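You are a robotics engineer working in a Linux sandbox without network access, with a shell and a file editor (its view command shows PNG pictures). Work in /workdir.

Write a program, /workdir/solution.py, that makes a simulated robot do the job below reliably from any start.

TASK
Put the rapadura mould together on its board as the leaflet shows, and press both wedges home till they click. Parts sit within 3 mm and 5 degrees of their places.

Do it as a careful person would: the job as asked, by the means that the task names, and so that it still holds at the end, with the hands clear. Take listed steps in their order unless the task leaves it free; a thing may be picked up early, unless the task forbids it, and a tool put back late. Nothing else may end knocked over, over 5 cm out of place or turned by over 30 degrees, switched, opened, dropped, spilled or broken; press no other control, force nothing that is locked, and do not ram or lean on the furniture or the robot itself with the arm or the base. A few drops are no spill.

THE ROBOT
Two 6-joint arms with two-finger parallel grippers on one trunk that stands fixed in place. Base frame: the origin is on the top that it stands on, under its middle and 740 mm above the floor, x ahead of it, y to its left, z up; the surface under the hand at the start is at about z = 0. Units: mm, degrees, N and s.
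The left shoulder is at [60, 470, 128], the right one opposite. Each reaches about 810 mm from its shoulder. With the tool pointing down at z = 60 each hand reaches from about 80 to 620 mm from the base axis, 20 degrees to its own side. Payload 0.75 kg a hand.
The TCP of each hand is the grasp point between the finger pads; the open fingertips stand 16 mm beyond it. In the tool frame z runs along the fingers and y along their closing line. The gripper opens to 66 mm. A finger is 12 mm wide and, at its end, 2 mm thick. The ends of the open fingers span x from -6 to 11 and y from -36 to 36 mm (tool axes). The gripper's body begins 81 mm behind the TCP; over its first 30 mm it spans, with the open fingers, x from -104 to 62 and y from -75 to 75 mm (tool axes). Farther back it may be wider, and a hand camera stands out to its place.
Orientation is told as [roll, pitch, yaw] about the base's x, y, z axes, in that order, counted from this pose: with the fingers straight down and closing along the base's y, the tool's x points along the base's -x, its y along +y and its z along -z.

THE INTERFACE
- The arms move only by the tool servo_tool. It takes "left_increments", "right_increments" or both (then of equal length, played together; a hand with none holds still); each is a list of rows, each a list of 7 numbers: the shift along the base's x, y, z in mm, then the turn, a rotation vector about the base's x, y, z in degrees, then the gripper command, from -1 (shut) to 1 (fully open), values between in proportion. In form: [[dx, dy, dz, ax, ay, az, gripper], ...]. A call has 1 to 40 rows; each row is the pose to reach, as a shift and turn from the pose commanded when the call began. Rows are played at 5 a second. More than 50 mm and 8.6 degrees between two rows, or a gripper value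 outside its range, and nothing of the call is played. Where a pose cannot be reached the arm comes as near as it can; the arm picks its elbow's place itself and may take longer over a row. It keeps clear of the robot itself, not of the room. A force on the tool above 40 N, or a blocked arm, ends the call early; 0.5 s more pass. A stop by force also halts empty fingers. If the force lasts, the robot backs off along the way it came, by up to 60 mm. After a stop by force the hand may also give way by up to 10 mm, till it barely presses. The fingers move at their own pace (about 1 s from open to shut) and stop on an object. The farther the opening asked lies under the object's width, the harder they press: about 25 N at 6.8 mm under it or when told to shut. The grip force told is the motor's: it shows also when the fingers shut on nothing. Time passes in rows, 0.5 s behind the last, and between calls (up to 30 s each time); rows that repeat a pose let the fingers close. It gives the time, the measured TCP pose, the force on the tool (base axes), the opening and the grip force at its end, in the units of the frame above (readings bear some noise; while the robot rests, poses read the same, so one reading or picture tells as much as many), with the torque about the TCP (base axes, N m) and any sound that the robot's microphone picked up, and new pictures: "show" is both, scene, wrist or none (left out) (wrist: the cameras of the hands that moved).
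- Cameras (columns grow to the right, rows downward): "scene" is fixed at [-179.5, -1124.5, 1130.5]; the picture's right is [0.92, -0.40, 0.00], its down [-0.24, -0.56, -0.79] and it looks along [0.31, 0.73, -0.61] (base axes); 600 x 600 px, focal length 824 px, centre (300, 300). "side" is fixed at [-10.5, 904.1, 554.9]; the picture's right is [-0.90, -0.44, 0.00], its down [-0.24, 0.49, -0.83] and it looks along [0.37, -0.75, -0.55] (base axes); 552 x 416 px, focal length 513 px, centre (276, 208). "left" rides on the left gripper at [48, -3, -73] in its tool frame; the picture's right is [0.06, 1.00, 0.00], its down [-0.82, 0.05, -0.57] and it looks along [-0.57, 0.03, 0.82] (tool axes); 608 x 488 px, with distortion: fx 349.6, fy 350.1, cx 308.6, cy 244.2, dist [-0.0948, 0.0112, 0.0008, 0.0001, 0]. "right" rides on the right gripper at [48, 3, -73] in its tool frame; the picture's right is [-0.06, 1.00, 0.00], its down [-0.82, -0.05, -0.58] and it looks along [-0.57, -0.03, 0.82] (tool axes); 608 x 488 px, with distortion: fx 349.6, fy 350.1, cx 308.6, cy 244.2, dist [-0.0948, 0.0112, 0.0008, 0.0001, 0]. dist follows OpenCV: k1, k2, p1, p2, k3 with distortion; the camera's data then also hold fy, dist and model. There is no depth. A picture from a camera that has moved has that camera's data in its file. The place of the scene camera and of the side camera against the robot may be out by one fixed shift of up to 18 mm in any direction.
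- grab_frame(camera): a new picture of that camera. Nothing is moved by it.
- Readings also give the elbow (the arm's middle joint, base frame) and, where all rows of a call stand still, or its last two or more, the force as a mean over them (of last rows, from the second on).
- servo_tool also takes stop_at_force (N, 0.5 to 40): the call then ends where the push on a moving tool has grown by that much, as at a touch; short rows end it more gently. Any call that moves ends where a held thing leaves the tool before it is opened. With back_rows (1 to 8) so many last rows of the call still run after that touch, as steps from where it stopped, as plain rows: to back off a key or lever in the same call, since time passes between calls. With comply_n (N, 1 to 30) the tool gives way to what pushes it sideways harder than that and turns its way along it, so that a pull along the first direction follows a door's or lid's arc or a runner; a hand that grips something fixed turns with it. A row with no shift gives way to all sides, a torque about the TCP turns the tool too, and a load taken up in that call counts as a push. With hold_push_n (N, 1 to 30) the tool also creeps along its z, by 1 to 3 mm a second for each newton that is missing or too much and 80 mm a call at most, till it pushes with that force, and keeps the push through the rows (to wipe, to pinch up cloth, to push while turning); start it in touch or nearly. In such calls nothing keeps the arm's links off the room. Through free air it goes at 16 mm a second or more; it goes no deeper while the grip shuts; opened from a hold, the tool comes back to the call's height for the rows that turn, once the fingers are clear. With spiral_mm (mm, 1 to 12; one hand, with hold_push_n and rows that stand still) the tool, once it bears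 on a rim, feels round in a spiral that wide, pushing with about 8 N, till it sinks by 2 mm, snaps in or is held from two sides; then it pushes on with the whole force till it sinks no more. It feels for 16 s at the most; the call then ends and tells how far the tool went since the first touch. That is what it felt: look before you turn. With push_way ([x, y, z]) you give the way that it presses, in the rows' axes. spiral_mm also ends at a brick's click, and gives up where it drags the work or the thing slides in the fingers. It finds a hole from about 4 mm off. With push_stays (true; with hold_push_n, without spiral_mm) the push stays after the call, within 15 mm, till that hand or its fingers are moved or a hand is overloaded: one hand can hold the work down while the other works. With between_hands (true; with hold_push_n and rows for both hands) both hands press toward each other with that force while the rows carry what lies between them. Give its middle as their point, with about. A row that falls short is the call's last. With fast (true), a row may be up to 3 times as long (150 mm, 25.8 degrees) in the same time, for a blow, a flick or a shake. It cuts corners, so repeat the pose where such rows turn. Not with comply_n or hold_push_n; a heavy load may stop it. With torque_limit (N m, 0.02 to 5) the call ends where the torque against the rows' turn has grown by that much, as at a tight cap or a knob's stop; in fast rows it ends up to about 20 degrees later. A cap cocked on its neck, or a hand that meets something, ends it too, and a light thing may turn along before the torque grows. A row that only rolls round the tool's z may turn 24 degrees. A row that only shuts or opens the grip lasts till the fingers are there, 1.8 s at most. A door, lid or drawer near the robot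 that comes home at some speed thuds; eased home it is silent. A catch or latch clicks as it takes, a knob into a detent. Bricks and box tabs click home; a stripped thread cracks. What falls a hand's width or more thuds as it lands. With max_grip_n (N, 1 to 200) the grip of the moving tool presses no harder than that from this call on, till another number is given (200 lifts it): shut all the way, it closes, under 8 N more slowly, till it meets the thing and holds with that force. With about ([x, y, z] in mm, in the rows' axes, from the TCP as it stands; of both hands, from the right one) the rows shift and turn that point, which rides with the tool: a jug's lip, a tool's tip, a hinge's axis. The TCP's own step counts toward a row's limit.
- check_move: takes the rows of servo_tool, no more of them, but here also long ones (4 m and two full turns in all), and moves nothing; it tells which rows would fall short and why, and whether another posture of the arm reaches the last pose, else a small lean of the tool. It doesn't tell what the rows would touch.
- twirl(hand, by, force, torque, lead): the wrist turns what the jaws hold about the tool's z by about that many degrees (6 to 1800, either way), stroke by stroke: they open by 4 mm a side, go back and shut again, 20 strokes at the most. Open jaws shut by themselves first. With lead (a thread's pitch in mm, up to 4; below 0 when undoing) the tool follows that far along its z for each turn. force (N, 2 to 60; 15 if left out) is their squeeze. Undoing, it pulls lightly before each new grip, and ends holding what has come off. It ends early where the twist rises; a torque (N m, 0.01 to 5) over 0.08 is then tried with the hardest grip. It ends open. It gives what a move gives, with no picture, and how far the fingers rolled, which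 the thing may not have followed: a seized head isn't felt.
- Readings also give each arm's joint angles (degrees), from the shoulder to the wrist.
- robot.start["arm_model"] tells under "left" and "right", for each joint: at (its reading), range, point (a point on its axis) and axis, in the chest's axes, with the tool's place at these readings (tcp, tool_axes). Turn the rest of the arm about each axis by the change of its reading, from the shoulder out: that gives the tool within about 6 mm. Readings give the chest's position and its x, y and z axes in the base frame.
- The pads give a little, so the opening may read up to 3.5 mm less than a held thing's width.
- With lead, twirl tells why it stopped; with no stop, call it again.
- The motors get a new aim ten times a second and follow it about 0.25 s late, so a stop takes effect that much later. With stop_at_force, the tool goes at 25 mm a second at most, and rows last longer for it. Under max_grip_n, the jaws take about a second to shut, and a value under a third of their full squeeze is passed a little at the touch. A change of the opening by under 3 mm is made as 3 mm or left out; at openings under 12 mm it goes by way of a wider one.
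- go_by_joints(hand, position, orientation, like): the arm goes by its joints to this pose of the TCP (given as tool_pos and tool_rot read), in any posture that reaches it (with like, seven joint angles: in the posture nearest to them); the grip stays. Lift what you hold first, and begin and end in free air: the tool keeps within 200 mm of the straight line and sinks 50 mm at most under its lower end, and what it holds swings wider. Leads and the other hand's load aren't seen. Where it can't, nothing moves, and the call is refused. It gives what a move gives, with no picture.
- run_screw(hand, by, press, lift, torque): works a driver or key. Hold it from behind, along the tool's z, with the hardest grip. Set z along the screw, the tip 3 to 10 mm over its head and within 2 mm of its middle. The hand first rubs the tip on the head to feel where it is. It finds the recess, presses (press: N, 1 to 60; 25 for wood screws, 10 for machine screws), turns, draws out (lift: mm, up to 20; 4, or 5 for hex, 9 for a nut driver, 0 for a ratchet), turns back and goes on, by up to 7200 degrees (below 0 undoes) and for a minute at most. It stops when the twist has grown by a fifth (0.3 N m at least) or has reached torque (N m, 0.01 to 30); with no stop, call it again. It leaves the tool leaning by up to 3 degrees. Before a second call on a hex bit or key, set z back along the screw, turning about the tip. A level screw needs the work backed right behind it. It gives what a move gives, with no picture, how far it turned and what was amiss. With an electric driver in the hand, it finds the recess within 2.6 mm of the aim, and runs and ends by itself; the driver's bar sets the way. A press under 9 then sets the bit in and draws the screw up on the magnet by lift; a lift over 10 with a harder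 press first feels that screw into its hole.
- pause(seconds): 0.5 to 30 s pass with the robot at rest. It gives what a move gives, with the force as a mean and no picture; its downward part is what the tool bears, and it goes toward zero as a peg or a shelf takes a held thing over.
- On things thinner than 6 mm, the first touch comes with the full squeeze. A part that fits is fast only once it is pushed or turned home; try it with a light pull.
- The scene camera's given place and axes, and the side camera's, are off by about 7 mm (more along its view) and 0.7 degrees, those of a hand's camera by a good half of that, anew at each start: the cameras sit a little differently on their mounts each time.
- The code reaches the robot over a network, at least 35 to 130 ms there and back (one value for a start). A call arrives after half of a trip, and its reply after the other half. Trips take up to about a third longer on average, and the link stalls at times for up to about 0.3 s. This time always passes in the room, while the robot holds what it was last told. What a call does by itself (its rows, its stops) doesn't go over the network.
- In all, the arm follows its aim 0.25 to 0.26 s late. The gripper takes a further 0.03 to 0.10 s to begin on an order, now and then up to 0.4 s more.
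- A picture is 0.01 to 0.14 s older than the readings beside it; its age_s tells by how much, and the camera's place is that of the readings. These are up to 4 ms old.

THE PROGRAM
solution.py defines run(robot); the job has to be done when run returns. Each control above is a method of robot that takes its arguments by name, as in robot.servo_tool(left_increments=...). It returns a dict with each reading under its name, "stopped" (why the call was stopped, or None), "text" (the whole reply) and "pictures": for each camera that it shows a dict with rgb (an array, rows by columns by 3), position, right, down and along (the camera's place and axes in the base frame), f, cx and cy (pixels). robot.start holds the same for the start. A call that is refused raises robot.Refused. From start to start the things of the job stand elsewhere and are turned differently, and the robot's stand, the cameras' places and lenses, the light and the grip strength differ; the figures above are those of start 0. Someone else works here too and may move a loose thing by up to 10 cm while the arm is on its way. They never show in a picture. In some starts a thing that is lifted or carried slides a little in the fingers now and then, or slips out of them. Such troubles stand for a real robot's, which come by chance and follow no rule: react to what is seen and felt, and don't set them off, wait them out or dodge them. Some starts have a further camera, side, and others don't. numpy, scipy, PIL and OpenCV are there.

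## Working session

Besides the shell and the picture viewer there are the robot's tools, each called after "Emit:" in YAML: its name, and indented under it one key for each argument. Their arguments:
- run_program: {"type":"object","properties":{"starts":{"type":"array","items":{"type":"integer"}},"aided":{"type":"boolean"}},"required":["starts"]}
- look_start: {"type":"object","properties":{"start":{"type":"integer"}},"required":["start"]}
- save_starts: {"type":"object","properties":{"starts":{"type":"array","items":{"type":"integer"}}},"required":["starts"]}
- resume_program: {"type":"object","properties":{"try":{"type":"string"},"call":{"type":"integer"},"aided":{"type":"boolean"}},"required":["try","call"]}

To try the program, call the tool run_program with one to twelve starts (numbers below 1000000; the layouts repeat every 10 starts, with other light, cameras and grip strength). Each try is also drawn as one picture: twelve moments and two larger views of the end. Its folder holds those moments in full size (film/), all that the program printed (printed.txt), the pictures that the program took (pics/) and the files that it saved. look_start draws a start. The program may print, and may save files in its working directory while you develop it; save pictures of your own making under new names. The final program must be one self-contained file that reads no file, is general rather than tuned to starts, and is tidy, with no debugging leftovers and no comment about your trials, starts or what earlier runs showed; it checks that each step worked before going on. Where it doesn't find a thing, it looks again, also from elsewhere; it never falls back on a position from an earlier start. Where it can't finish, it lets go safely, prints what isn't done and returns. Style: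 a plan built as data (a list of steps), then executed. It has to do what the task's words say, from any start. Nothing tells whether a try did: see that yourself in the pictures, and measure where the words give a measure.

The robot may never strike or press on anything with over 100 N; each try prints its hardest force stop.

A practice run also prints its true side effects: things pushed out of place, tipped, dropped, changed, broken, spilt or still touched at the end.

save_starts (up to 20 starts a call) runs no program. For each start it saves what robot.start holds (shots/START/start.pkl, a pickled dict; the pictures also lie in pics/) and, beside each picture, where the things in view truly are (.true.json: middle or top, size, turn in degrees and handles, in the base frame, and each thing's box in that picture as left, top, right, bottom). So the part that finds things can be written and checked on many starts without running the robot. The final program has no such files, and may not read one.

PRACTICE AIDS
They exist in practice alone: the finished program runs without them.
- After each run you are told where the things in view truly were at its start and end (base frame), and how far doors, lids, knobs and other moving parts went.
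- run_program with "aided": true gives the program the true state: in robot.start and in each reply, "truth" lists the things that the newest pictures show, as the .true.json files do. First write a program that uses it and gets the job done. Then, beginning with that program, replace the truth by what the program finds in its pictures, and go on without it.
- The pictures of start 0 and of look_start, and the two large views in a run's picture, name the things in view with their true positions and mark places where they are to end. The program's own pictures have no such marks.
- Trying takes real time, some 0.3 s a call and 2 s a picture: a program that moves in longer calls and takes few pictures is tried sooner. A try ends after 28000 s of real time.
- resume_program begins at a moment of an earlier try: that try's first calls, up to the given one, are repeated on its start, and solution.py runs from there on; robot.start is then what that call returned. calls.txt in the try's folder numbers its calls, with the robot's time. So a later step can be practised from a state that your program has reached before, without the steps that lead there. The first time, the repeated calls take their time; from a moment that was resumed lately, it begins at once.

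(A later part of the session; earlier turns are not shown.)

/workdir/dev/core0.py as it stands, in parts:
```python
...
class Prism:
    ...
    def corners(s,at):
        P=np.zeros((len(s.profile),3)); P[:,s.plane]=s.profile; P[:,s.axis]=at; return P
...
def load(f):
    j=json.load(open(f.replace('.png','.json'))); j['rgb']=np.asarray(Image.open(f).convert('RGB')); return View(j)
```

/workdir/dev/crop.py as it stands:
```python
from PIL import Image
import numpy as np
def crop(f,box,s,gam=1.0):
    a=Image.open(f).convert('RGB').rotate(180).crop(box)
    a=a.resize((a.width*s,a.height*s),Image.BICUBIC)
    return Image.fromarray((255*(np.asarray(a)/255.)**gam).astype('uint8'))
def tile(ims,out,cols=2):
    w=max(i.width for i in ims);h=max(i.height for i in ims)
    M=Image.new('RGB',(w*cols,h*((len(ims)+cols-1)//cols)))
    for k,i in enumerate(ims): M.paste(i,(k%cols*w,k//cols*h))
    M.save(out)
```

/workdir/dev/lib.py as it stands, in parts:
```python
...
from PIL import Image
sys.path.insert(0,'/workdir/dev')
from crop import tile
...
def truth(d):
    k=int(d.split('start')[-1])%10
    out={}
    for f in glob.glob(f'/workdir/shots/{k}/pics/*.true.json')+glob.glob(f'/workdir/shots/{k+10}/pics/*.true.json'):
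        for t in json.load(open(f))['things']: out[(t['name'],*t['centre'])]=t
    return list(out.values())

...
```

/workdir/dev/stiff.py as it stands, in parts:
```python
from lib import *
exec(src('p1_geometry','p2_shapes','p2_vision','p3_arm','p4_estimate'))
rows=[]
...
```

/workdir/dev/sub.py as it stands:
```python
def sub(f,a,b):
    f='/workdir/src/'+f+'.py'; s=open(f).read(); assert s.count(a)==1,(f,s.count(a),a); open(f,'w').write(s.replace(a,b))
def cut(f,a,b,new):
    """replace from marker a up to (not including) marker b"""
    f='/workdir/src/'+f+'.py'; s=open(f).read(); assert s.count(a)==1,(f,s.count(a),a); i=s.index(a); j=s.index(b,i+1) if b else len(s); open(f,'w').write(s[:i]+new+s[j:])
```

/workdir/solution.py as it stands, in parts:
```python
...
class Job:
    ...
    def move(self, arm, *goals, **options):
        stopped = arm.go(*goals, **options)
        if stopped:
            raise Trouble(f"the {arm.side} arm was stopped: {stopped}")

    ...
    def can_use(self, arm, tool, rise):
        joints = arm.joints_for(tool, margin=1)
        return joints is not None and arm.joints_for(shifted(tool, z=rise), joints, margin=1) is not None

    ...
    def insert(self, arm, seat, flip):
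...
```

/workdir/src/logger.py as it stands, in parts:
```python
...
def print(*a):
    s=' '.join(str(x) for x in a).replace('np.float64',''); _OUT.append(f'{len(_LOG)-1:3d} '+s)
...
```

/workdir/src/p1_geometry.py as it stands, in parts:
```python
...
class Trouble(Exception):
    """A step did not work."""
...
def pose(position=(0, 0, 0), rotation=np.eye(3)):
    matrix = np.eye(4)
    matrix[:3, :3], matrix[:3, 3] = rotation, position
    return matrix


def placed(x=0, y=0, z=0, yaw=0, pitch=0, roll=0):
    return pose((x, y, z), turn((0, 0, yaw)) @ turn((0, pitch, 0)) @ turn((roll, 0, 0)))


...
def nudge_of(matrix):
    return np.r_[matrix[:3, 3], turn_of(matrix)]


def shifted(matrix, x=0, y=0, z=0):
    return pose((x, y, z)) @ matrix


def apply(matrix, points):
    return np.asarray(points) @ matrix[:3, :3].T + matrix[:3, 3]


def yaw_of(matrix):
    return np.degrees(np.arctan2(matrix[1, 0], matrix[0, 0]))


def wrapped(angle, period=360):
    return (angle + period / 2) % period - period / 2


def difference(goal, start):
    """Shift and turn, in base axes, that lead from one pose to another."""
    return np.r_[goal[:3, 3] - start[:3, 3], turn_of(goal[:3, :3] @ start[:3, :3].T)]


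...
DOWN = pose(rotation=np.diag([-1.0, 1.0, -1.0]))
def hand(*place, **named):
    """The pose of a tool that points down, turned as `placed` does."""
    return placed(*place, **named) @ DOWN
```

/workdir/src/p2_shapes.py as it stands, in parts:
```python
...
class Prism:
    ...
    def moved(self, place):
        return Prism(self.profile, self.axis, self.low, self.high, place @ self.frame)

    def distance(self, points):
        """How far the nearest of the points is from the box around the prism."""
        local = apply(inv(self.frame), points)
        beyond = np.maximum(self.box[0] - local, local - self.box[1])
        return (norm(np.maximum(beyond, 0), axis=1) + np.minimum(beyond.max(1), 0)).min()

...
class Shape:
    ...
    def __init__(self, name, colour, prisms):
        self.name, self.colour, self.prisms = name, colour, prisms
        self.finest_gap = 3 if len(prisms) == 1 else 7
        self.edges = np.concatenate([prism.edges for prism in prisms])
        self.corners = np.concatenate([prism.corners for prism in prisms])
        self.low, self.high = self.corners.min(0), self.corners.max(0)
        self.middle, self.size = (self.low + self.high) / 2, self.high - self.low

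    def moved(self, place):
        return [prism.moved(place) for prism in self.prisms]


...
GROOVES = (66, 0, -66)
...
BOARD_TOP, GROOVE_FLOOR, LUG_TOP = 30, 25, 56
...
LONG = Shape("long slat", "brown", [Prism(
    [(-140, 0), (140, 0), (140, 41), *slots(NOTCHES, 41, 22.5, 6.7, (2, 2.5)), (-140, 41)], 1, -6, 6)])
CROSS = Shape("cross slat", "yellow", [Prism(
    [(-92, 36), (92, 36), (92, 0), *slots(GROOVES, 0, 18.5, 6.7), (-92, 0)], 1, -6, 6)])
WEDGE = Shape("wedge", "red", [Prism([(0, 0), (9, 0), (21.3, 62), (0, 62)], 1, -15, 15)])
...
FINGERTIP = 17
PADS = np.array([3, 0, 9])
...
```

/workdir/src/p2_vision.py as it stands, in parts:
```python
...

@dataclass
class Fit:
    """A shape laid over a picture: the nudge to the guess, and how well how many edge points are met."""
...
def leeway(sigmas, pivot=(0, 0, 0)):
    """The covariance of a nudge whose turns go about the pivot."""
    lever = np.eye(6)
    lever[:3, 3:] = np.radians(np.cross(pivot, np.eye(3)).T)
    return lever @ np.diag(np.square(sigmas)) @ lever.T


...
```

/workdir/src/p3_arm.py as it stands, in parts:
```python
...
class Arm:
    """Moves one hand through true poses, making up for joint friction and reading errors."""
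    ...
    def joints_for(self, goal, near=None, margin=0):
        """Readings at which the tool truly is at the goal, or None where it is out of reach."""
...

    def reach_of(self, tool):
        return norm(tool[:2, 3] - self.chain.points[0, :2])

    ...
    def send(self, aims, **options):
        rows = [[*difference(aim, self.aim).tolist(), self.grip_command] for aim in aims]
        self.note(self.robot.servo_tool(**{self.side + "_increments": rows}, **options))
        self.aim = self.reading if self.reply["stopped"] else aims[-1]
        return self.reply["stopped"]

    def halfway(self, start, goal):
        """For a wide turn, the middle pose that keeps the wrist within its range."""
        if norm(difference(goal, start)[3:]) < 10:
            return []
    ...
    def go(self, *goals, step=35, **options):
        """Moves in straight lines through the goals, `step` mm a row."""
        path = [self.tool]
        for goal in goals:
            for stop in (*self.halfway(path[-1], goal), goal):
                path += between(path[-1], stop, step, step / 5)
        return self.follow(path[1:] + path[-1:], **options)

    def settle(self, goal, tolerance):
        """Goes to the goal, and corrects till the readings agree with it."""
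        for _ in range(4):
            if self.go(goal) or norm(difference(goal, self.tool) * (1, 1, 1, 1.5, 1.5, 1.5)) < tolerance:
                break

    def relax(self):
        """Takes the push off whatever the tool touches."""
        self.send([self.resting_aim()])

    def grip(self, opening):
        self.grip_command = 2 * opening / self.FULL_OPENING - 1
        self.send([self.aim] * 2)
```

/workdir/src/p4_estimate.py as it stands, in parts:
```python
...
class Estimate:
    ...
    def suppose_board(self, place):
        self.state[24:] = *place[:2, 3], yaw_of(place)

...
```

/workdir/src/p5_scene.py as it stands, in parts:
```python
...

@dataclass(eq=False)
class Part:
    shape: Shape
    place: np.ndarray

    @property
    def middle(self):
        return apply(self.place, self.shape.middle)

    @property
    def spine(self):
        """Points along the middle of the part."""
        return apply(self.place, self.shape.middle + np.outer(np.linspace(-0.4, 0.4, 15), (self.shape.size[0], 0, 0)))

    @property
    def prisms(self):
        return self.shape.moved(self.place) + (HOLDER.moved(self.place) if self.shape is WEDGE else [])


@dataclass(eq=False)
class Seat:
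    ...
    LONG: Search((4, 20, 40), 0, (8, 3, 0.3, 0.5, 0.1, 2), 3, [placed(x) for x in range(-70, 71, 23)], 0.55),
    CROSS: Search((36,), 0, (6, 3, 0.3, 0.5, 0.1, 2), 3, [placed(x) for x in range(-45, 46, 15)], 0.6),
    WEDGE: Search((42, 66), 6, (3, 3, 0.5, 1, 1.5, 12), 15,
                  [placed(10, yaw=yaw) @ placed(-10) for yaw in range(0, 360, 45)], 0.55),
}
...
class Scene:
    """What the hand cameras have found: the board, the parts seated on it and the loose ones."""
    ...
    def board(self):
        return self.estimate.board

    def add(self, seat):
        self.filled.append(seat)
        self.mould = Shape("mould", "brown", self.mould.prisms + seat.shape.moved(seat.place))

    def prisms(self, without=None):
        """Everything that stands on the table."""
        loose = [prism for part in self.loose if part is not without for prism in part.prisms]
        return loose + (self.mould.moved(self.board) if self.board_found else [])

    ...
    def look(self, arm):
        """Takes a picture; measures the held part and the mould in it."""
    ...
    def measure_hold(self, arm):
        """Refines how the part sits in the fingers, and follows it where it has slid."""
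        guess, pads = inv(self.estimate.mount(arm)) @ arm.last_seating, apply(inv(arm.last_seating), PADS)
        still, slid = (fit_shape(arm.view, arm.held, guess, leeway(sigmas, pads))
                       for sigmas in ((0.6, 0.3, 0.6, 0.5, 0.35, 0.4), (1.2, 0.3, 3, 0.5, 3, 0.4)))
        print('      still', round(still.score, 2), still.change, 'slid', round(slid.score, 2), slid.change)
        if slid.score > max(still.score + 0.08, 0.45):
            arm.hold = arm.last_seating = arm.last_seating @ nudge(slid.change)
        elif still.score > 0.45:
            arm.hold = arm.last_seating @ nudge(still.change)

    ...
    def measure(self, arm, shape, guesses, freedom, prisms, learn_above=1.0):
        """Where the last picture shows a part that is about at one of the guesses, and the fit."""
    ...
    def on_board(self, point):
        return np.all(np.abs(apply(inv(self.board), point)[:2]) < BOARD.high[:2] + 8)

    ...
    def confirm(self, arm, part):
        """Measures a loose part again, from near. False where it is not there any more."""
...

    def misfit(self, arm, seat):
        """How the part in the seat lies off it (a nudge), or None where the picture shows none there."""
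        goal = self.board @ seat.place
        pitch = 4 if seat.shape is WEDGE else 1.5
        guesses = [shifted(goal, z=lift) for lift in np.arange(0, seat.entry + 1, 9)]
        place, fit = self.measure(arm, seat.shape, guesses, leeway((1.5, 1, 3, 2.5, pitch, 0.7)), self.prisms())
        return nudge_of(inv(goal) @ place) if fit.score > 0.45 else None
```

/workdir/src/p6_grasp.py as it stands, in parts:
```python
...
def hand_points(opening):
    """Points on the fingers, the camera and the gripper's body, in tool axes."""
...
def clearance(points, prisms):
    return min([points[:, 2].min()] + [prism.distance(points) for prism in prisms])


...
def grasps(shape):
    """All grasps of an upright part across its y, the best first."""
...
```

```bash
cd /workdir; cp -r src src_ctx3; cat > src/p7_job.py <<'E'
# ---------------------------------------------------------------- handling parts

PARKED = {"left": hand(260, 420, 240), "right": hand(260, -400, 240)}
LIFT, CARRY_HEIGHT, SAFE_HEIGHT = 45, 100, 145


class Hands:
    """Moves the hands about, and takes and releases parts."""

    def __init__(self, scene):
        self.scene, self.left, self.right = scene, scene.arms["left"], scene.arms["right"]

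    def park(self, arm):
        if norm(arm.tool[:3, 3] - PARKED[arm.side][:3, 3]) > 30:
            arm.move(arm.raised(arm.tool, SAFE_HEIGHT), PARKED[arm.side], step=42)

    def travel(self, arm, goal, opening=Arm.FULL_OPENING):
        """Takes the empty hand over all parts to the goal, with the other hand out of the way."""
        self.park(self.left if arm is self.right else self.right)
        arm.ask_opening(opening)
        arm.move(arm.raised(arm.tool, SAFE_HEIGHT), arm.raised(goal, SAFE_HEIGHT), goal, step=42)

    def view(self, arm, goal):
        self.travel(arm, goal)
        self.scene.look(arm)

    def take(self, arm, part, grasp):
        scene = self.scene

        def tool_at(lift):
            return shifted(part.place @ grasp.open_pose, z=lift)

        scene.loose.remove(part)
        self.travel(arm, tool_at(LIFT), grasp.opening)
        for lift in (LIFT, 32, 32, 32):
            arm.settle(tool_at(lift), 1.5)
            scene.look(arm)
            if not scene.confirm(arm, part):
                raise Trouble(f"the {part.shape.name} is not where it was")
            print('   take', lift, difference(tool_at(lift), arm.tool))  # dev
            if norm(difference(tool_at(lift), arm.tool)[:2]) < 2.5:
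                break
        arm.move(tool_at(0), step=8, stop_at_force=20)
        arm.settle(tool_at(0), 1.2)
        miss = (inv(arm.tool) @ part.place - inv(grasp.open_pose))[:3, 3]
        arm.grip(0)
        print('   gripped', arm.opening, miss)  # dev
        if abs(arm.opening - part.shape.size[1]) > 4:
            raise Trouble(f"the fingers did not shut on the {part.shape.name}")
        arm.held = part.shape
        arm.hold = arm.last_seating = shifted(inv(grasp.shut_pose), *miss * (1, 0, 1))
        arm.move(shifted(arm.tool, z=20), step=7)
        self.lift(arm)

    def lift(self, arm):
        """Raises the held part till it clears all others."""
        rise = max(CARRY_HEIGHT - apply(arm.tool @ arm.hold, arm.held.corners)[:, 2].min(), 0)
        arm.move(arm.raised(arm.tool, arm.tool[2, 3] + min(rise, 25)), arm.raised(arm.tool, arm.tool[2, 3] + rise),
                 step=20)

    def carry(self, arm, goal):
        """Brings the held part over the goal, keeping it away from the leaflet behind the board."""
        place = arm.tool @ arm.hold
        back = shifted(place, x=min(self.scene.board[0, 3] + 30 - place[0, 3], 0))
        over = shifted(goal, z=max(CARRY_HEIGHT - goal[2, 3], 0))
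        arm.move(back @ inv(arm.hold), over @ inv(arm.hold), step=25)
        self.scene.look(arm)

    def set_down(self, arm, spot):
        self.carry(arm, spot)
        arm.settle(shifted(spot, z=10) @ inv(arm.hold), 1.5)
        arm.go(shifted(spot, z=-4) @ inv(arm.hold), step=3, touching=True)
        place = arm.tool @ arm.hold
        self.scene.loose.append(Part(arm.held, placed(*place[:2, 3], 0, yaw_of(place))))
        self.let_go(arm)

    def let_go(self, arm):
        arm.relax()
        arm.held = None
        arm.grip(min(arm.opening + 14, arm.FULL_OPENING))
        arm.move(arm.raised(arm.tool, arm.tool[2, 3] + 35), step=10)
        arm.grip(arm.FULL_OPENING)

    def press(self, arm, point, depths):
        """Presses on the point with the shut fingertips, ever deeper, till something clicks."""
        tool = pose(point, arm.tool[:3, :3]) @ pose((-PADS[0], 0, -FINGERTIP))
        arm.grip(0)
        arm.move(arm.raised(tool, tool[2, 3] + 25), step=15)
        arm.settle(shifted(tool, z=8), 1.2)
        clicked = arm.push(lambda depth: shifted(tool, z=-depth), depths)
        arm.move(arm.raised(tool, tool[2, 3] + 20), step=10)
        arm.grip(arm.FULL_OPENING)
        return clicked


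class Placing:
    """The held part on its way into a seat."""

    def __init__(self, scene, arm, seat):
        self.scene, self.arm, self.seat = scene, arm, seat
        costs = [arm.effort(arm.tool, scene.board @ place @ inv(arm.hold)) for place in seat.places]
        self.place = seat.places[np.argmin(costs)]
        if min(costs) == np.inf:
            raise Trouble(f"the {seat.shape.name} cannot be brought to its seat as it is held")

    def goal(self, lift=0, along=0):
        return self.scene.board @ self.place @ placed(along, 0, lift)

    def tool_at(self, lift, along=0):
        return self.goal(lift, along) @ inv(self.arm.hold)

    def offsets(self, along=0):
        """How far each corner of the part's foot is from its place."""
        foot = self.seat.shape.foot
        return apply(inv(self.goal(0, along)) @ self.arm.tool @ self.arm.hold, foot) - foot

    def miss(self, along=0):
        """The sideways error, as a share of what the seat forgives."""
        return norm(self.offsets(along)[:, :2] / self.seat.slack, axis=1).max()

    def off(self):  # dev
        return nudge_of(inv(self.goal()) @ self.arm.tool @ self.arm.hold)  # dev

    def line_up(self, along=0):
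        """Brings the part just above the mould, till the picture shows it in line with its seat."""
        for _ in range(5):
            self.arm.settle(self.tool_at(self.seat.entry + 7, along), 1)
            self.scene.look(self.arm)
            print('   line up', round(self.miss(along), 2), self.off())  # dev
            if self.miss(along) < 1.5:
                return
        if self.miss(along) > 4:
            raise Trouble(f"the {self.seat.shape.name} does not come in line with its seat")

    def ease_in(self):
        """Lowers a slat; where it stands on an edge, lifts it and tries a little further along."""
        arm, gate = self.arm, self.seat.gate
        self.line_up()
        for along in (0, 1, -1, 2, -2, 3, -3):
            for _ in range(4):
                arm.go(self.tool_at(gate + 4.5, along), step=4, touching=True)
                if self.miss(along) < 1:
                    break
            print('   hover', along, self.off(), arm.force)  # dev
            arm.go(self.tool_at(gate - 7.5, along), step=3, touching=True)
            self.scene.look(arm)
            print('   peck ', along, self.off(), arm.force, self.offsets()[:, 2].max().round(1))  # dev
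            if self.offsets()[:, 2].max() < gate - 2:
                break
        else:
            raise Trouble(f"the {self.seat.shape.name} does not go into its seat")
        mould = self.scene.mould.moved(self.scene.board)
        for lift in np.arange(0, gate - 7.5):
            if clearance(apply(self.tool_at(lift), hand_points(arm.opening)), mould) > 1.5:
                arm.go(self.tool_at(lift - 1.5, self.offsets()[:, 0].mean()), step=3, touching=True)
                print('   down', lift, self.off(), arm.force)  # dev
                break

    def drive_in(self):
        """Lowers a wedge along its ramp and presses it. True if it clicks."""
        self.line_up(2.5)
        self.arm.go(self.tool_at(20, 1.5), self.tool_at(5, 0.5), step=4, touching=True)
        return self.arm.push(lambda depth: self.tool_at(-depth), WEDGE_DEPTHS)


# ---------------------------------------------------------------- the job

WEDGE_DEPTHS = (6, 12, 16, 20, 24, 28)
VIEWS = {LONG: ("left", [hand(330, 450, 300, 0, 20), hand(380, 440, 300, -90, 20),
                         hand(380, 560, 300, -90, 20), hand(260, 380, 300, 0, 15)]),
         CROSS: ("right", [hand(330, -220, 280, 90, 15), hand(200, -160, 280, 90, 10),
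                           hand(220, -130, 280, 0, 10), hand(380, -170, 250, 0, 10)]),
         WEDGE: ("right", [hand(420, -130, 230), hand(470, -220, 230, 80),
                           hand(400, -60, 190, -30), hand(380, -250, 250, 0, 10)])}


class Job:
    """The steps of the plan. Each may be called again after it raised Trouble."""

    def __init__(self, robot):
        self.scene = Scene(robot)
        self.hands = Hands(self.scene)
        self.left, self.right = self.hands.left, self.hands.right

    def find_board(self):
        for goal in (hand(360, 300, 230, -90), hand(300, 170, 280), hand(380, 250, 300, -90, 10)):
            self.hands.view(self.left, goal)
            if self.scene.find_board(self.left):
                break
        else:
            raise Trouble("the board is not to be seen")
        for arm, goal in ((self.left, hand(-80, 0, 140)), (self.left, hand(-20, 0, 170, 90)),
                          (self.right, hand(200, 0, 170, 180)), (self.right, hand(150, 20, 170, 0, 15))):
            self.hands.view(arm, self.scene.board @ goal)

    def survey(self, shape):
        """The loose parts of a kind. Where some are missing, looks for them all anew."""
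        scene = self.scene
        wanted = sum(seat.shape is shape and seat not in scene.filled for seat in SEATS)
        if len(scene.parts(shape)) != wanted:
            scene.loose = [part for part in scene.loose if part.shape is not shape or scene.on_board(part.middle)]
            side, goals = VIEWS[shape]
            for goal in goals:
                self.hands.view(scene.arms[side], goal)
                scene.spot(scene.arms[side], shape)
                if len(scene.parts(shape)) >= wanted:
                    break
            print('  found', shape.name, [(*part.middle[:2].round(), round(yaw_of(part.place))) for part in scene.parts(shape)])  # dev
        if not scene.parts(shape):
            raise Trouble(f"no loose {shape.name} is to be seen")
        return [part for part in scene.parts(shape) if scene.on_board(part.middle)] or scene.parts(shape)

    def choose(self, arm, parts, goals):
        """The best part and grasp with which the arm can bring it to one of the goals, that goal, and the cost."""
        best = None, None, None, np.inf
        for part in parts:
            obstacles = self.scene.prisms(without=part)
            for grasp in grasps(part.shape):
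                if grasp.cost >= best[3]:
                    break
                tool = part.place @ grasp.open_pose
                if not arm.can_use(tool, LIFT):
                    continue
                room = clearance(apply(tool, hand_points(grasp.opening)), obstacles)
                for goal in goals:
                    cost = grasp.cost + max(8 - room, 0) ** 2 / 4
                    if cost < best[3]:
                        cost += arm.effort(tool, goal @ grasp.shut_pose)
                        best = (part, grasp, goal, cost) if cost < best[3] else best
        return best

    def free_spots(self, shape, without=None):
        """Both ways to stand a slat on the table, clear of all else and where its hand takes it easily."""
        obstacles = self.scene.prisms(without)
        ideal = (330, 420) if shape is LONG else (290, -80)

        def cost(spot):
            room = min(prism.distance(Part(shape, spot).spine) for prism in obstacles)
            return norm(spot[:2, 3] - ideal) / 20 + max(40 - room, 0)

        steps = range(-90, 91, 15)
        spot = min((placed(ideal[0] + x, ideal[1] + y, 0, yaw) for x, y, yaw in product(steps, steps, (0, 90))), key=cost)
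        return [spot, spot @ placed(yaw=180)]

    def bring_near(self, parts):
        """Has the right hand stand a cross slat where the left one reaches it."""
        choices = [self.choose(self.right, [part], self.free_spots(CROSS, part)) for part in parts]
        part, grasp, spot, cost = min(choices, key=lambda choice: choice[3])
        if part:
            print('  stage', part.middle, spot[:3, 3], yaw_of(spot), nudge_of(grasp.open_pose @ DOWN), cost)  # dev
            self.hands.take(self.right, part, grasp)
            self.hands.set_down(self.right, spot)

    def fetch(self, arm, seat):
        goals = [self.scene.board @ place for place in seat.places]
        part, grasp, _, cost = self.choose(arm, self.survey(seat.shape), goals)
        if seat.shape is CROSS and cost > 11:
            self.bring_near(self.survey(CROSS))
            part, grasp, _, cost = self.choose(arm, self.survey(CROSS), goals)
        if not part:
            raise Trouble(f"no {seat.shape.name} can be reached")
        print('  chose', part.middle, nudge_of(grasp.open_pose @ DOWN), round(cost, 1))  # dev
        self.hands.take(arm, part, grasp)

    def inspect(self, arm, seat):
        """The part that lies in or on the seat, and how far its highest end is above its place."""
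        scene = self.scene
        goal = scene.board @ seat.place
        for other_view in (None, shifted(arm.tool, z=40), scene.board @ hand(0, 0, 190, 90)):
            if other_view is not None:
                arm.move(arm.raised(other_view, 0))
            scene.look(arm)
            place = scene.in_seat(arm, seat)
            if place is not None:
                print('   misfit', nudge_of(inv(goal) @ place))  # dev
                return Part(seat.shape, place), (apply(inv(goal) @ place, seat.shape.foot) - seat.shape.foot)[:, 2].max()
        raise Trouble(f"the {seat.shape.name} is not to be seen in its seat")

    def bring(self, arm, seat):
        """Has a part for the seat in the hand, over that seat."""
        if not arm.held:
            self.fetch(arm, seat)
        placing = Placing(self.scene, arm, seat)
        self.hands.carry(arm, placing.goal(seat.entry + 30))
        return placing

    def seat_slat(self, seat):
        arm = self.left
        self.bring(arm, seat).ease_in()
        self.hands.let_go(arm)
        part, height = self.inspect(arm, seat)
        if 2.5 < height < seat.gate - 2:
            self.hands.press(arm, apply(self.scene.board @ seat.place, (0, 0, seat.shape.high[2])), (0, 10))
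            part, height = self.inspect(arm, seat)
        if height > 3:
            self.scene.loose.append(part)
            raise Trouble(f"the {seat.shape.name} stands {height:.0f} mm too high")
        self.scene.add(seat)

    def seat_wedge(self, seat):
        arm = self.right
        clicked = self.bring(arm, seat).drive_in()
        self.hands.let_go(arm)
        part, height = self.inspect(arm, seat)
        if not clicked and not self.hands.press(arm, apply(part.place, (9, 0, WEDGE.high[2])), WEDGE_DEPTHS):
            self.scene.loose.append(part)
            raise Trouble("the wedge does not click")
        self.scene.add(seat)

    def clear_hands(self):
        for arm in (self.left, self.right):
            self.hands.park(arm)

    def recover(self):
        """Gets both hands clear of whatever they touch."""
        for arm in (self.left, self.right):
            if arm.held:
                self.hands.lift(arm)
            elif arm.tool[2, 3] < SAFE_HEIGHT - 10:
                self.hands.let_go(arm)


SLAT_SEATS = ([Seat(LONG, placed(0, y, GROOVE_FLOOR), 5, 5, (0.7, 1.0)) for y in GROOVES]
              + [Seat(CROSS, placed(x, 0, BOARD_TOP, 90), 36, 17.5, (0.6, 1.2)) for x in (-35, 35, 105, -105)])
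WEDGE_SEATS = [Seat(WEDGE, placed(111.5, y, BOARD_TOP), 36, 0, (1.0, 1.2)) for y in (-33, 33)]
SEATS = SLAT_SEATS + WEDGE_SEATS

PLAN = [("find the board", Job.find_board),
        ("find the wedges", Job.survey, WEDGE),
        *((f"seat a {seat.shape.name}", Job.seat_slat, seat) for seat in SLAT_SEATS),
        *(("press a wedge home", Job.seat_wedge, seat) for seat in WEDGE_SEATS),
        ("clear the hands", Job.clear_hands)]
ATTEMPTS = 3


def run(robot):
    job = Job(robot)
    for index, (name, step, *arguments) in enumerate(PLAN):
        print(name)  # dev
        for _ in range(ATTEMPTS):
            try:
                step(job, *arguments)
                break
            except (Trouble, robot.Refused) as trouble:
                print(f"{name}: TROUBLE {trouble}")
                job.recover()
        else:
            print("Not done:", "; ".join(name for name, *_ in PLAN[index:]))
            return
    print("The mould is together, and both wedges have clicked.")


E
python3 - <<'E'
import sys; sys.path.insert(0,'/workdir/dev')
from sub import *
sub('p2_shapes',"        self.low, self.high = self.corners.min(0)","        self.foot = self.corners[self.corners[:, 2] == 0]\n        self.low, self.high = self.corners.min(0)")
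sub('p3_arm','''        self.aim = self.reading if self.reply["stopped"] else aims[-1]
''','''        self.aim = self.reading if self.reply["stopped"] else aims[-1]
        if self.reply["stopped"] or self.reply.get("heard"): print('   !!', self.reply["stopped"], self.reply.get("heard"), self.opening, self.tool[:3, 3])  # dev
        if self.held and self.opening < self.held.size[1] - 5:
            name, self.held = self.held.name, None
            raise Trouble(f"the {name} has slipped out of the fingers")
''')
sub('p3_arm','''    def reach_of(self, tool):''','''    def can_use(self, tool, rise):
        joints = self.joints_for(tool, margin=1)
        return joints is not None and self.joints_for(shifted(tool, z=rise), joints, margin=1) is not None

    def effort(self, start, goal):
        """A cost of working at the goal: less for a small turn, and with the camera towards the shoulder."""
        if not self.can_use(goal, 50):
            return np.inf
        outward = goal[:2, 3] - self.chain.points[0, :2]
        swing = abs(wrapped(yaw_of(goal) - yaw_of(start)))
        return 1 + goal[:2, 0] @ outward / norm(outward) + swing / 200

    def raised(self, tool, height):
        """The pose brought up to that height at least, and drawn in towards the shoulder if need be."""
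        inward = (self.chain.points[0] - tool[:3, 3])[:2]
        for pull in range(0, 100, 10):
            high = shifted(tool, *(pull * inward / norm(inward)), max(height - tool[2, 3], 0))
            if self.joints_for(high, margin=0.5) is not None:
                break
        return high

    def reach_of(self, tool):''')
sub('p3_arm','''    def settle(self, goal, tolerance):''','''    def move(self, *goals, **options):
        """Goes through free air, where a stop means trouble."""
        if self.go(*goals, **options):
            raise Trouble(f"the {self.side} arm was stopped: {self.reply['stopped']}")

    def push(self, goal_at, depths):
        """Aims ever deeper behind what the tool touches, till there is a click. True if there was one."""
        for depth in depths:
            stopped = self.go(goal_at(depth), step=4, touching=True)
            print('   push', depth, difference(self.tool, goal_at(0)), self.force)  # dev
            if any(sound in self.reply.get("heard", "") for sound in ("snap", "click")):
                return True
            if stopped:
                break
        return False

    def settle(self, goal, tolerance):''')
cut('p3_arm','    def grip(self, opening):',None,'''    def ask_opening(self, opening):
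        """Sets the opening that the fingers take with the next move."""
        self.grip_command = 2 * float(opening) / self.FULL_OPENING - 1

    def grip(self, opening):
        self.ask_opening(opening)
        self.send([self.aim] * 2)


''')
cut('p5_scene','@dataclass(eq=False)\nclass Seat','@dataclass\nclass Search','''@dataclass(eq=False)
class Seat:
    """Where a part belongs, in the board's axes.

    On its way down the part dips into the mould at `entry` above that place, and the fit gets tight at `gate`.
    `slack` is how well it has to be lined up, along and across.
    """
    shape: Shape
    place: np.ndarray
    entry: float
    gate: float
    slack: tuple

    @property
    def places(self):
        """A slat fits either way round."""
        return [self.place] if self.shape is WEDGE else [self.place, self.place @ placed(yaw=180)]


''')
sub('p5_scene','range(-45, 46, 15)','range(-60, 61, 15)')
sub('p5_scene','for yaw in range(0, 360, 45)], 0.55)','for yaw in range(0, 360, 45)], 0.61)')
sub('p5_scene',"'slid', round(slid.score, 2), slid.change)","'slid', round(slid.score, 2), slid.change) if slid.score > still.score + 0.05 or still.score < 0.5 else 0  # dev")
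sub('p5_scene','''    def prisms(self, without=None):''','''    def parts(self, shape):
        return [part for part in self.loose if part.shape is shape]

    def prisms(self, without=None):''')
cut('p5_scene','    def misfit(',None,'''    def in_seat(self, arm, seat):
        """Where the last picture shows the part that lies in or on the seat, or None."""
        goal = self.board @ seat.place
        pitch = 4 if seat.shape is WEDGE else 1.5
        guesses = [shifted(goal, z=lift) for lift in np.arange(0, seat.entry + 1, 9)]
        place, fit = self.measure(arm, seat.shape, guesses, leeway((1.5, 1, 3, 2.5, pitch, 0.7)), self.prisms())
        return place if fit.score > 0.45 else None


''')
E
cat > build.sh <<'E'
#!/bin/bash
cd /workdir; cat src/p1_geometry.py src/p2_shapes.py src/p2_vision.py src/p3_arm.py src/p4_estimate.py src/p5_scene.py src/p6_grasp.py src/p7_job.py > solution.py
if [ "$1" = final ]; then python3 dev/strip.py; else cat src/logger.py >> solution.py; fi
python3 -c "import ast;ast.parse(open('/workdir/solution.py').read())" && python3 -m pyflakes solution.py 2>/dev/null; true
E
cat > dev/strip.py <<'E'
import re
s=''.join(l for l in open('/workdir/solution.py') if not l.rstrip().endswith('# dev'))
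s=s.replace('TROUBLE ','')
s=re.sub(r'\n\n\n(    \S)',r'\n\n\1',s).rstrip()+'\n'
open('/workdir/solution.py','w').write(s)
E
./build.sh; python3 -m pyflakes --version
cat > dev/t_choose.py <<'E'
import time,pickle,sys
sys.path.insert(0,'/workdir'); sys.path.insert(0,'/workdir/dev')
from lib import *
import solution as S
class R: start=pickle.load(open('/workdir/shots/0/start.pkl','rb'))
for k in range(10):
    j=S.Job(R); sc=j.scene
    T=truth(f'start{k}')
    if k==0: print(T[0])
    seen=set()
    for t in T:
        if 'board' in t['name']: sc.estimate.suppose_board(S.placed(*t['centre'][:2],0,-90)); sc.board_found=True
    for t in T:
        sh={'cross slat':S.CROSS,'wedge':S.WEDGE,'long slat':S.LONG}.get(t['name'])
        if sh: sc.loose.append(S.Part(sh,S.placed(*t['centre'][:2],6 if sh is S.WEDGE else 0,t['yaw'])@S.placed(-sh.middle[0])))
    print('layout',k,sc.board[:2,3],[len(sc.parts(s)) for s in (S.LONG,S.CROSS,S.WEDGE)])
    for seat in S.SEATS:
        arm=j.right if seat.shape is S.WEDGE else j.left
        goals=[sc.board@p for p in seat.places]; t0=time.time()
        part,grasp,_,cost=j.choose(arm,sc.parts(seat.shape),goals); txt=''
        if seat.shape is S.CROSS and cost>11:
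            p,g,spot,c=min([j.choose(j.right,[p],j.free_spots(S.CROSS,p)) for p in sc.parts(S.CROSS)],key=lambda c:c[3])
            txt=f'[was {cost:.1f}; stage {p.middle[:2].round()} -> {spot[:2,3]} {S.yaw_of(spot):.0f} cost {c:.1f}]'; p.place=spot
            part,grasp,_,cost=j.choose(arm,sc.parts(seat.shape),goals)
        if part is None: print('   NONE',seat.shape.name); continue
        if seat.shape is not S.LONG or cost>2: print('   ',seat.shape.name,part.middle[:2].round(),S.nudge_of(grasp.open_pose@S.DOWN).round(),round(cost,1),txt,round(time.time()-t0,1))
        sc.loose.remove(part); sc.add(seat)
E
python3 dev/t_choose.py
```

```text
{'name': 'long slat', 'centre': [391.0, 372.0, 21.0], 'size': [280.0, 12.0, 41.0], 'yaw': -13.0, 'tilt': 0, 'foot_top_z': [0.0, 41.0], 'box': [367, 45, 499, 270]}
layout 0 [-0. -0.] [3, 4, 2]
   NONE long slat
   NONE long slat
   NONE long slat
   NONE cross slat
   NONE cross slat
   NONE cross slat
   NONE cross slat
    wedge [493. -91.] [17.  0. 55.  0. 25.  0.] 6.6  0.1
    wedge [ 497. -145.] [17.  0. 55.  0. 25.  0.] 6.6  0.0
layout 1 [-0. -0.] [3, 4, 3]
   NONE long slat
   NONE long slat
   NONE long slat
   NONE cross slat
   NONE cross slat
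   NONE cross slat
   NONE cross slat
    wedge [ 502. -146.] [17.  0. 55.  0. 25.  0.] 6.5  0.1
    wedge [ 528. -193.] [17.  0. 55.  0. 25.  0.] 6.6  0.1
layout 2 [-0. -0.] [3, 4, 2]
   NONE long slat
   NONE long slat
   NONE long slat
   NONE cross slat
   NONE cross slat
   NONE cross slat
   NONE cross slat
    wedge [ 507. -131.] [17.  0. 55.  0. 25.  0.] 6.7  0.1
    wedge [ 503. -185.] [17.  0. 55.  0. 25.  0.] 6.7  0.0
layout 3 [-0. -0.] [3, 4, 2]
   NONE long slat
   NONE long slat
   NONE long slat
   NONE cross slat
   NONE cross slat
   NONE cross slat
   NONE cross slat
    wedge [520. -37.] [17.  0. 55.  0. 25.  0.] 6.7  0.0
    wedge [512. -90.] [17.  0. 55.  0. 25.  0.] 6.7  0.0
layout 4 [-0. -0.] [4, 6, 2]
   NONE long slat
   NONE long slat
   NONE long slat
   NONE cross slat
   NONE cross slat
   NONE cross slat
   NONE cross slat
    wedge [471.  -8.] [17.  0. 55.  0. 25.  0.] 6.7  0.0
    wedge [454. -59.] [17.  0. 55.  0. 25.  0.] 6.8  0.0
layout 5 [-0. -0.] [3, 4, 2]
   NONE long slat
   NONE long slat
   NONE long slat
   NONE cross slat
   NONE cross slat
   NONE cross slat
   NONE cross slat
    wedge [463. -91.] [17.  0. 55.  0. 25.  0.] 6.7  0.1
    wedge [ 461. -145.] [17.  0. 55.  0. 25.  0.] 6.7  0.0
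layout 6 [-0. -0.] [3, 4, 2]
   NONE long slat
   NONE long slat
   NONE long slat
   NONE cross slat
   NONE cross slat
   NONE cross slat
   NONE cross slat
    wedge [ 555. -104.] [17.  0. 55.  0. 25.  0.] 6.8  0.0
    wedge [ 524. -148.] [17.  0. 55.  0. 25.  0.] 6.8  0.0
layout 7 [-0. -0.] [3, 4, 2]
   NONE long slat
   NONE long slat
   NONE long slat
   NONE cross slat
   NONE cross slat
   NONE cross slat
   NONE cross slat
    wedge [488. -53.] [17.  0. 55.  0. 25.  0.] 6.7  0.0
    wedge [ 471. -104.] [17.  0. 55.  0. 25.  0.] 6.8  0.0
layout 8 [-0. -0.] [3, 4, 2]
   NONE long slat
   NONE long slat
   NONE long slat
   NONE cross slat
   NONE cross slat
   NONE cross slat
   NONE cross slat
    wedge [524. -97.] [17.  0. 55.  0. 25.  0.] 6.7  0.0
    wedge [ 523. -151.] [17.  0. 55.  0. 25.  0.] 6.7  0.0
layout 9 [-0. -0.] [3, 4, 2]
   NONE long slat
   NONE long slat
   NONE long slat
   NONE cross slat
   NONE cross slat
   NONE cross slat
   NONE cross slat
    wedge [ 557. -117.] [17.  0. 55.  0. 25.  0.] 6.6  0.0
   NONE wedge
python3.13: No module named pyflakes
```

```bash
cd /workdir; python3 - <<'E'
import sys; sys.path.insert(0,'dev')
from lib import *
for k in range(10):
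    print(k,[(t['name'],t['centre'][:2],t['yaw']) for t in truth(f'start{k}') if t['name'] in('leaflet','wedge','wedge holder')])
E
grep -h "board" runs/00[67]*/printed.txt | head -3; grep -n "board" dev/t_board.py | head
```

```text
0 [('wedge', [493.0, -91.0], -86.0), ('wedge', [497.0, -145.0], -86.0), ('wedge holder', [495.0, -112.0], -86.0), ('leaflet', [687.0, 148.0], -86.0)]
1 [('wedge', [502.0, -146.0], -61.0), ('wedge', [528.0, -194.0], -61.0), ('wedge holder', [512.0, -165.0], -61.0), ('leaflet', [665.0, 135.0], -87.0), ('wedge', [528.0, -193.0], -61.0)]
2 [('wedge', [507.0, -131.0], -94.0), ('wedge', [503.0, -185.0], -94.0), ('wedge holder', [505.0, -153.0], -94.0), ('leaflet', [620.0, 141.0], -93.0)]
3 [('wedge', [520.0, -37.0], -99.0), ('wedge', [512.0, -90.0], -99.0), ('wedge holder', [517.0, -58.0], -99.0), ('leaflet', [694.0, 76.0], -95.0)]
4 [('wedge', [471.0, -8.0], -108.0), ('wedge', [454.0, -59.0], -108.0), ('wedge holder', [465.0, -28.0], -108.0), ('leaflet', [638.0, 197.0], -93.0)]
5 [('wedge', [463.0, -91.0], -92.0), ('wedge', [461.0, -145.0], -92.0), ('wedge holder', [462.0, -113.0], -92.0), ('leaflet', [657.0, 151.0], -92.0)]
6 [('wedge', [555.0, -104.0], -126.0), ('wedge', [524.0, -148.0], -126.0), ('wedge holder', [543.0, -122.0], -126.0), ('leaflet', [637.0, 172.0], -94.0)]
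7 [('wedge', [488.0, -53.0], -109.0), ('wedge', [471.0, -104.0], -109.0), ('leaflet', [618.0, 242.0], -94.0), ('wedge holder', [481.0, -73.0], -109.0)]
8 [('wedge', [524.0, -97.0], -91.0), ('wedge', [523.0, -151.0], -91.0), ('wedge holder', [523.0, -118.0], -91.0), ('leaflet', [622.0, 192.0], -91.0)]
9 [('wedge', [550.0, -64.0], -83.0), ('wedge', [557.0, -117.0], -83.0), ('leaflet', [626.0, 218.0], -85.0)]
29:            b=search(v,est.camera(a),brown(v),(350,220),(5,28),(150,600,-100,400),range(-120,-59,2)); est.suppose_board(placed(b[1],b[2],0,b[3])); found=True
30:        f=est.fit(v,BOARD,lambda:inv(est.camera(a))@est.board,[.3,.3,.3,.06,.06,.06]); c0=est.camera(a)
36:    print('  search',np.round(b,2),'board',est.state[24:],'L',est.state[:6],'R',est.state[12:18],[v[2] for v in views])
```

```bash
cd /workdir; cat > /tmp/t1.py <<'E'
import time,pickle,sys
sys.path.insert(0,'/workdir'); sys.path.insert(0,'/workdir/dev')
from lib import *
import solution as S
class R: start=pickle.load(open('/workdir/shots/9/start.pkl','rb'))
j=S.Job(R); a=j.right
print(a.chain.limits, a.chain.span, a.chain.wrist, a.chain.points)
P=S.placed(550,-64,6,-83)@S.placed(-10.65)
for flip in (0,180):
  for lean in (-45,-40,-32,-25,0,25,32,40,45):
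    T=P@S.placed(10,0,62-22+17-9,flip,-lean)@S.DOWN@S.pose(-S.PADS)
    r=[(z,a.joints_for(S.shifted(T,z=z))) for z in range(0,80,5)]
    ok=[z for z,q in r if q is not None]
    seat=[S.placed(bx,150,0,-90)@S.placed(111.5,y,30)@np.linalg.inv(P)@T for bx in (320,370) for y in(-33,33)]
    print(flip,lean,max(ok) if ok else None,r[0][1],[a.can_use(s,50) for s in seat])
E
python3 /tmp/t1.py; python3 - <<'E'
import pickle,glob,sys
sys.path.insert(0,'/workdir/dev')
from lib import *
for k in range(10):
    print(k,[ (t['name'],t['centre']) for t in json.load(open(f'/workdir/shots/{k}/pics/000_scene.true.json'))['things'] if t['name'] not in ('wedge','long slat','cross slat','rapadura block')])
E
```

```text
[[-175.  175.]
 [-104.   70.]
 [   2.  178.]
 [-175.  175.]
 [-105.  126.]
 [-175.  175.]] 605.9069686398661 [  -0.16   -0.02 -199.81] [[  60.  -470.    80. ]
 [  60.  -470.   128. ]
 [  98.8 -470.1  431.4]
 [ 298.  -470.5  413.3]
 [ 397.6 -470.7  404.2]
 [ 396.5 -470.6  299.4]]
0 -45 75 [26.9  53.26 48.34 45.95 67.78 95.73] [True, True, True, True]
0 -40 75 [ 28.14  54.04  44.4   39.69  70.   100.91] [True, True, True, True]
0 -32 50 [ 30.28  56.81  35.68  30.19  75.74 108.71] [True, True, True, True]
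0 -25 None None [True, True, True, True]
0 0 None None [True, False, False, False]
0 25 None None [False, False, False, False]
0 32 None None [False, False, False, False]
0 40 None None [False, False, False, False]
0 45 None None [False, False, False, False]
180 -45 None None [False, False, False, False]
180 -40 None None [False, False, False, False]
180 -32 None None [False, False, False, False]
180 -25 None None [False, False, False, False]
180 0 None None [True, False, False, False]
180 25 None None [True, True, True, True]
180 32 40 [ 30.75  57.73  33.25  29.83  76.83 -70.07] [True, True, True, True]
180 40 75 [ 28.58  54.43  42.89  39.27  70.61 -77.94] [True, True, True, True]
180 45 75 [ 27.31  53.44  47.14  45.52  68.21 -83.14] [True, True, True, True]
0 [('wedge holder', [495.0, -112.0, 11.0]), ('leaflet', [687.0, 148.0, 133.0])]
1 [('wedge holder', [512.0, -165.0, 11.0]), ('leaflet', [665.0, 135.0, 133.0])]
2 [('wedge holder', [505.0, -153.0, 11.0]), ('leaflet', [620.0, 141.0, 133.0])]
3 [('wedge holder', [517.0, -58.0, 11.0]), ('leaflet', [694.0, 76.0, 133.0])]
4 [('wedge holder', [465.0, -28.0, 11.0]), ('leaflet', [638.0, 197.0, 133.0])]
5 [('wedge holder', [462.0, -113.0, 11.0]), ('leaflet', [657.0, 151.0, 133.0])]
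6 [('wedge holder', [543.0, -122.0, 11.0]), ('leaflet', [637.0, 172.0, 133.0])]
7 [('leaflet', [618.0, 242.0, 133.0]), ('wedge holder', [481.0, -73.0, 11.0])]
8 [('wedge holder', [523.0, -118.0, 11.0]), ('leaflet', [622.0, 192.0, 133.0])]
9 [('leaflet', [626.0, 218.0, 133.0])]
```

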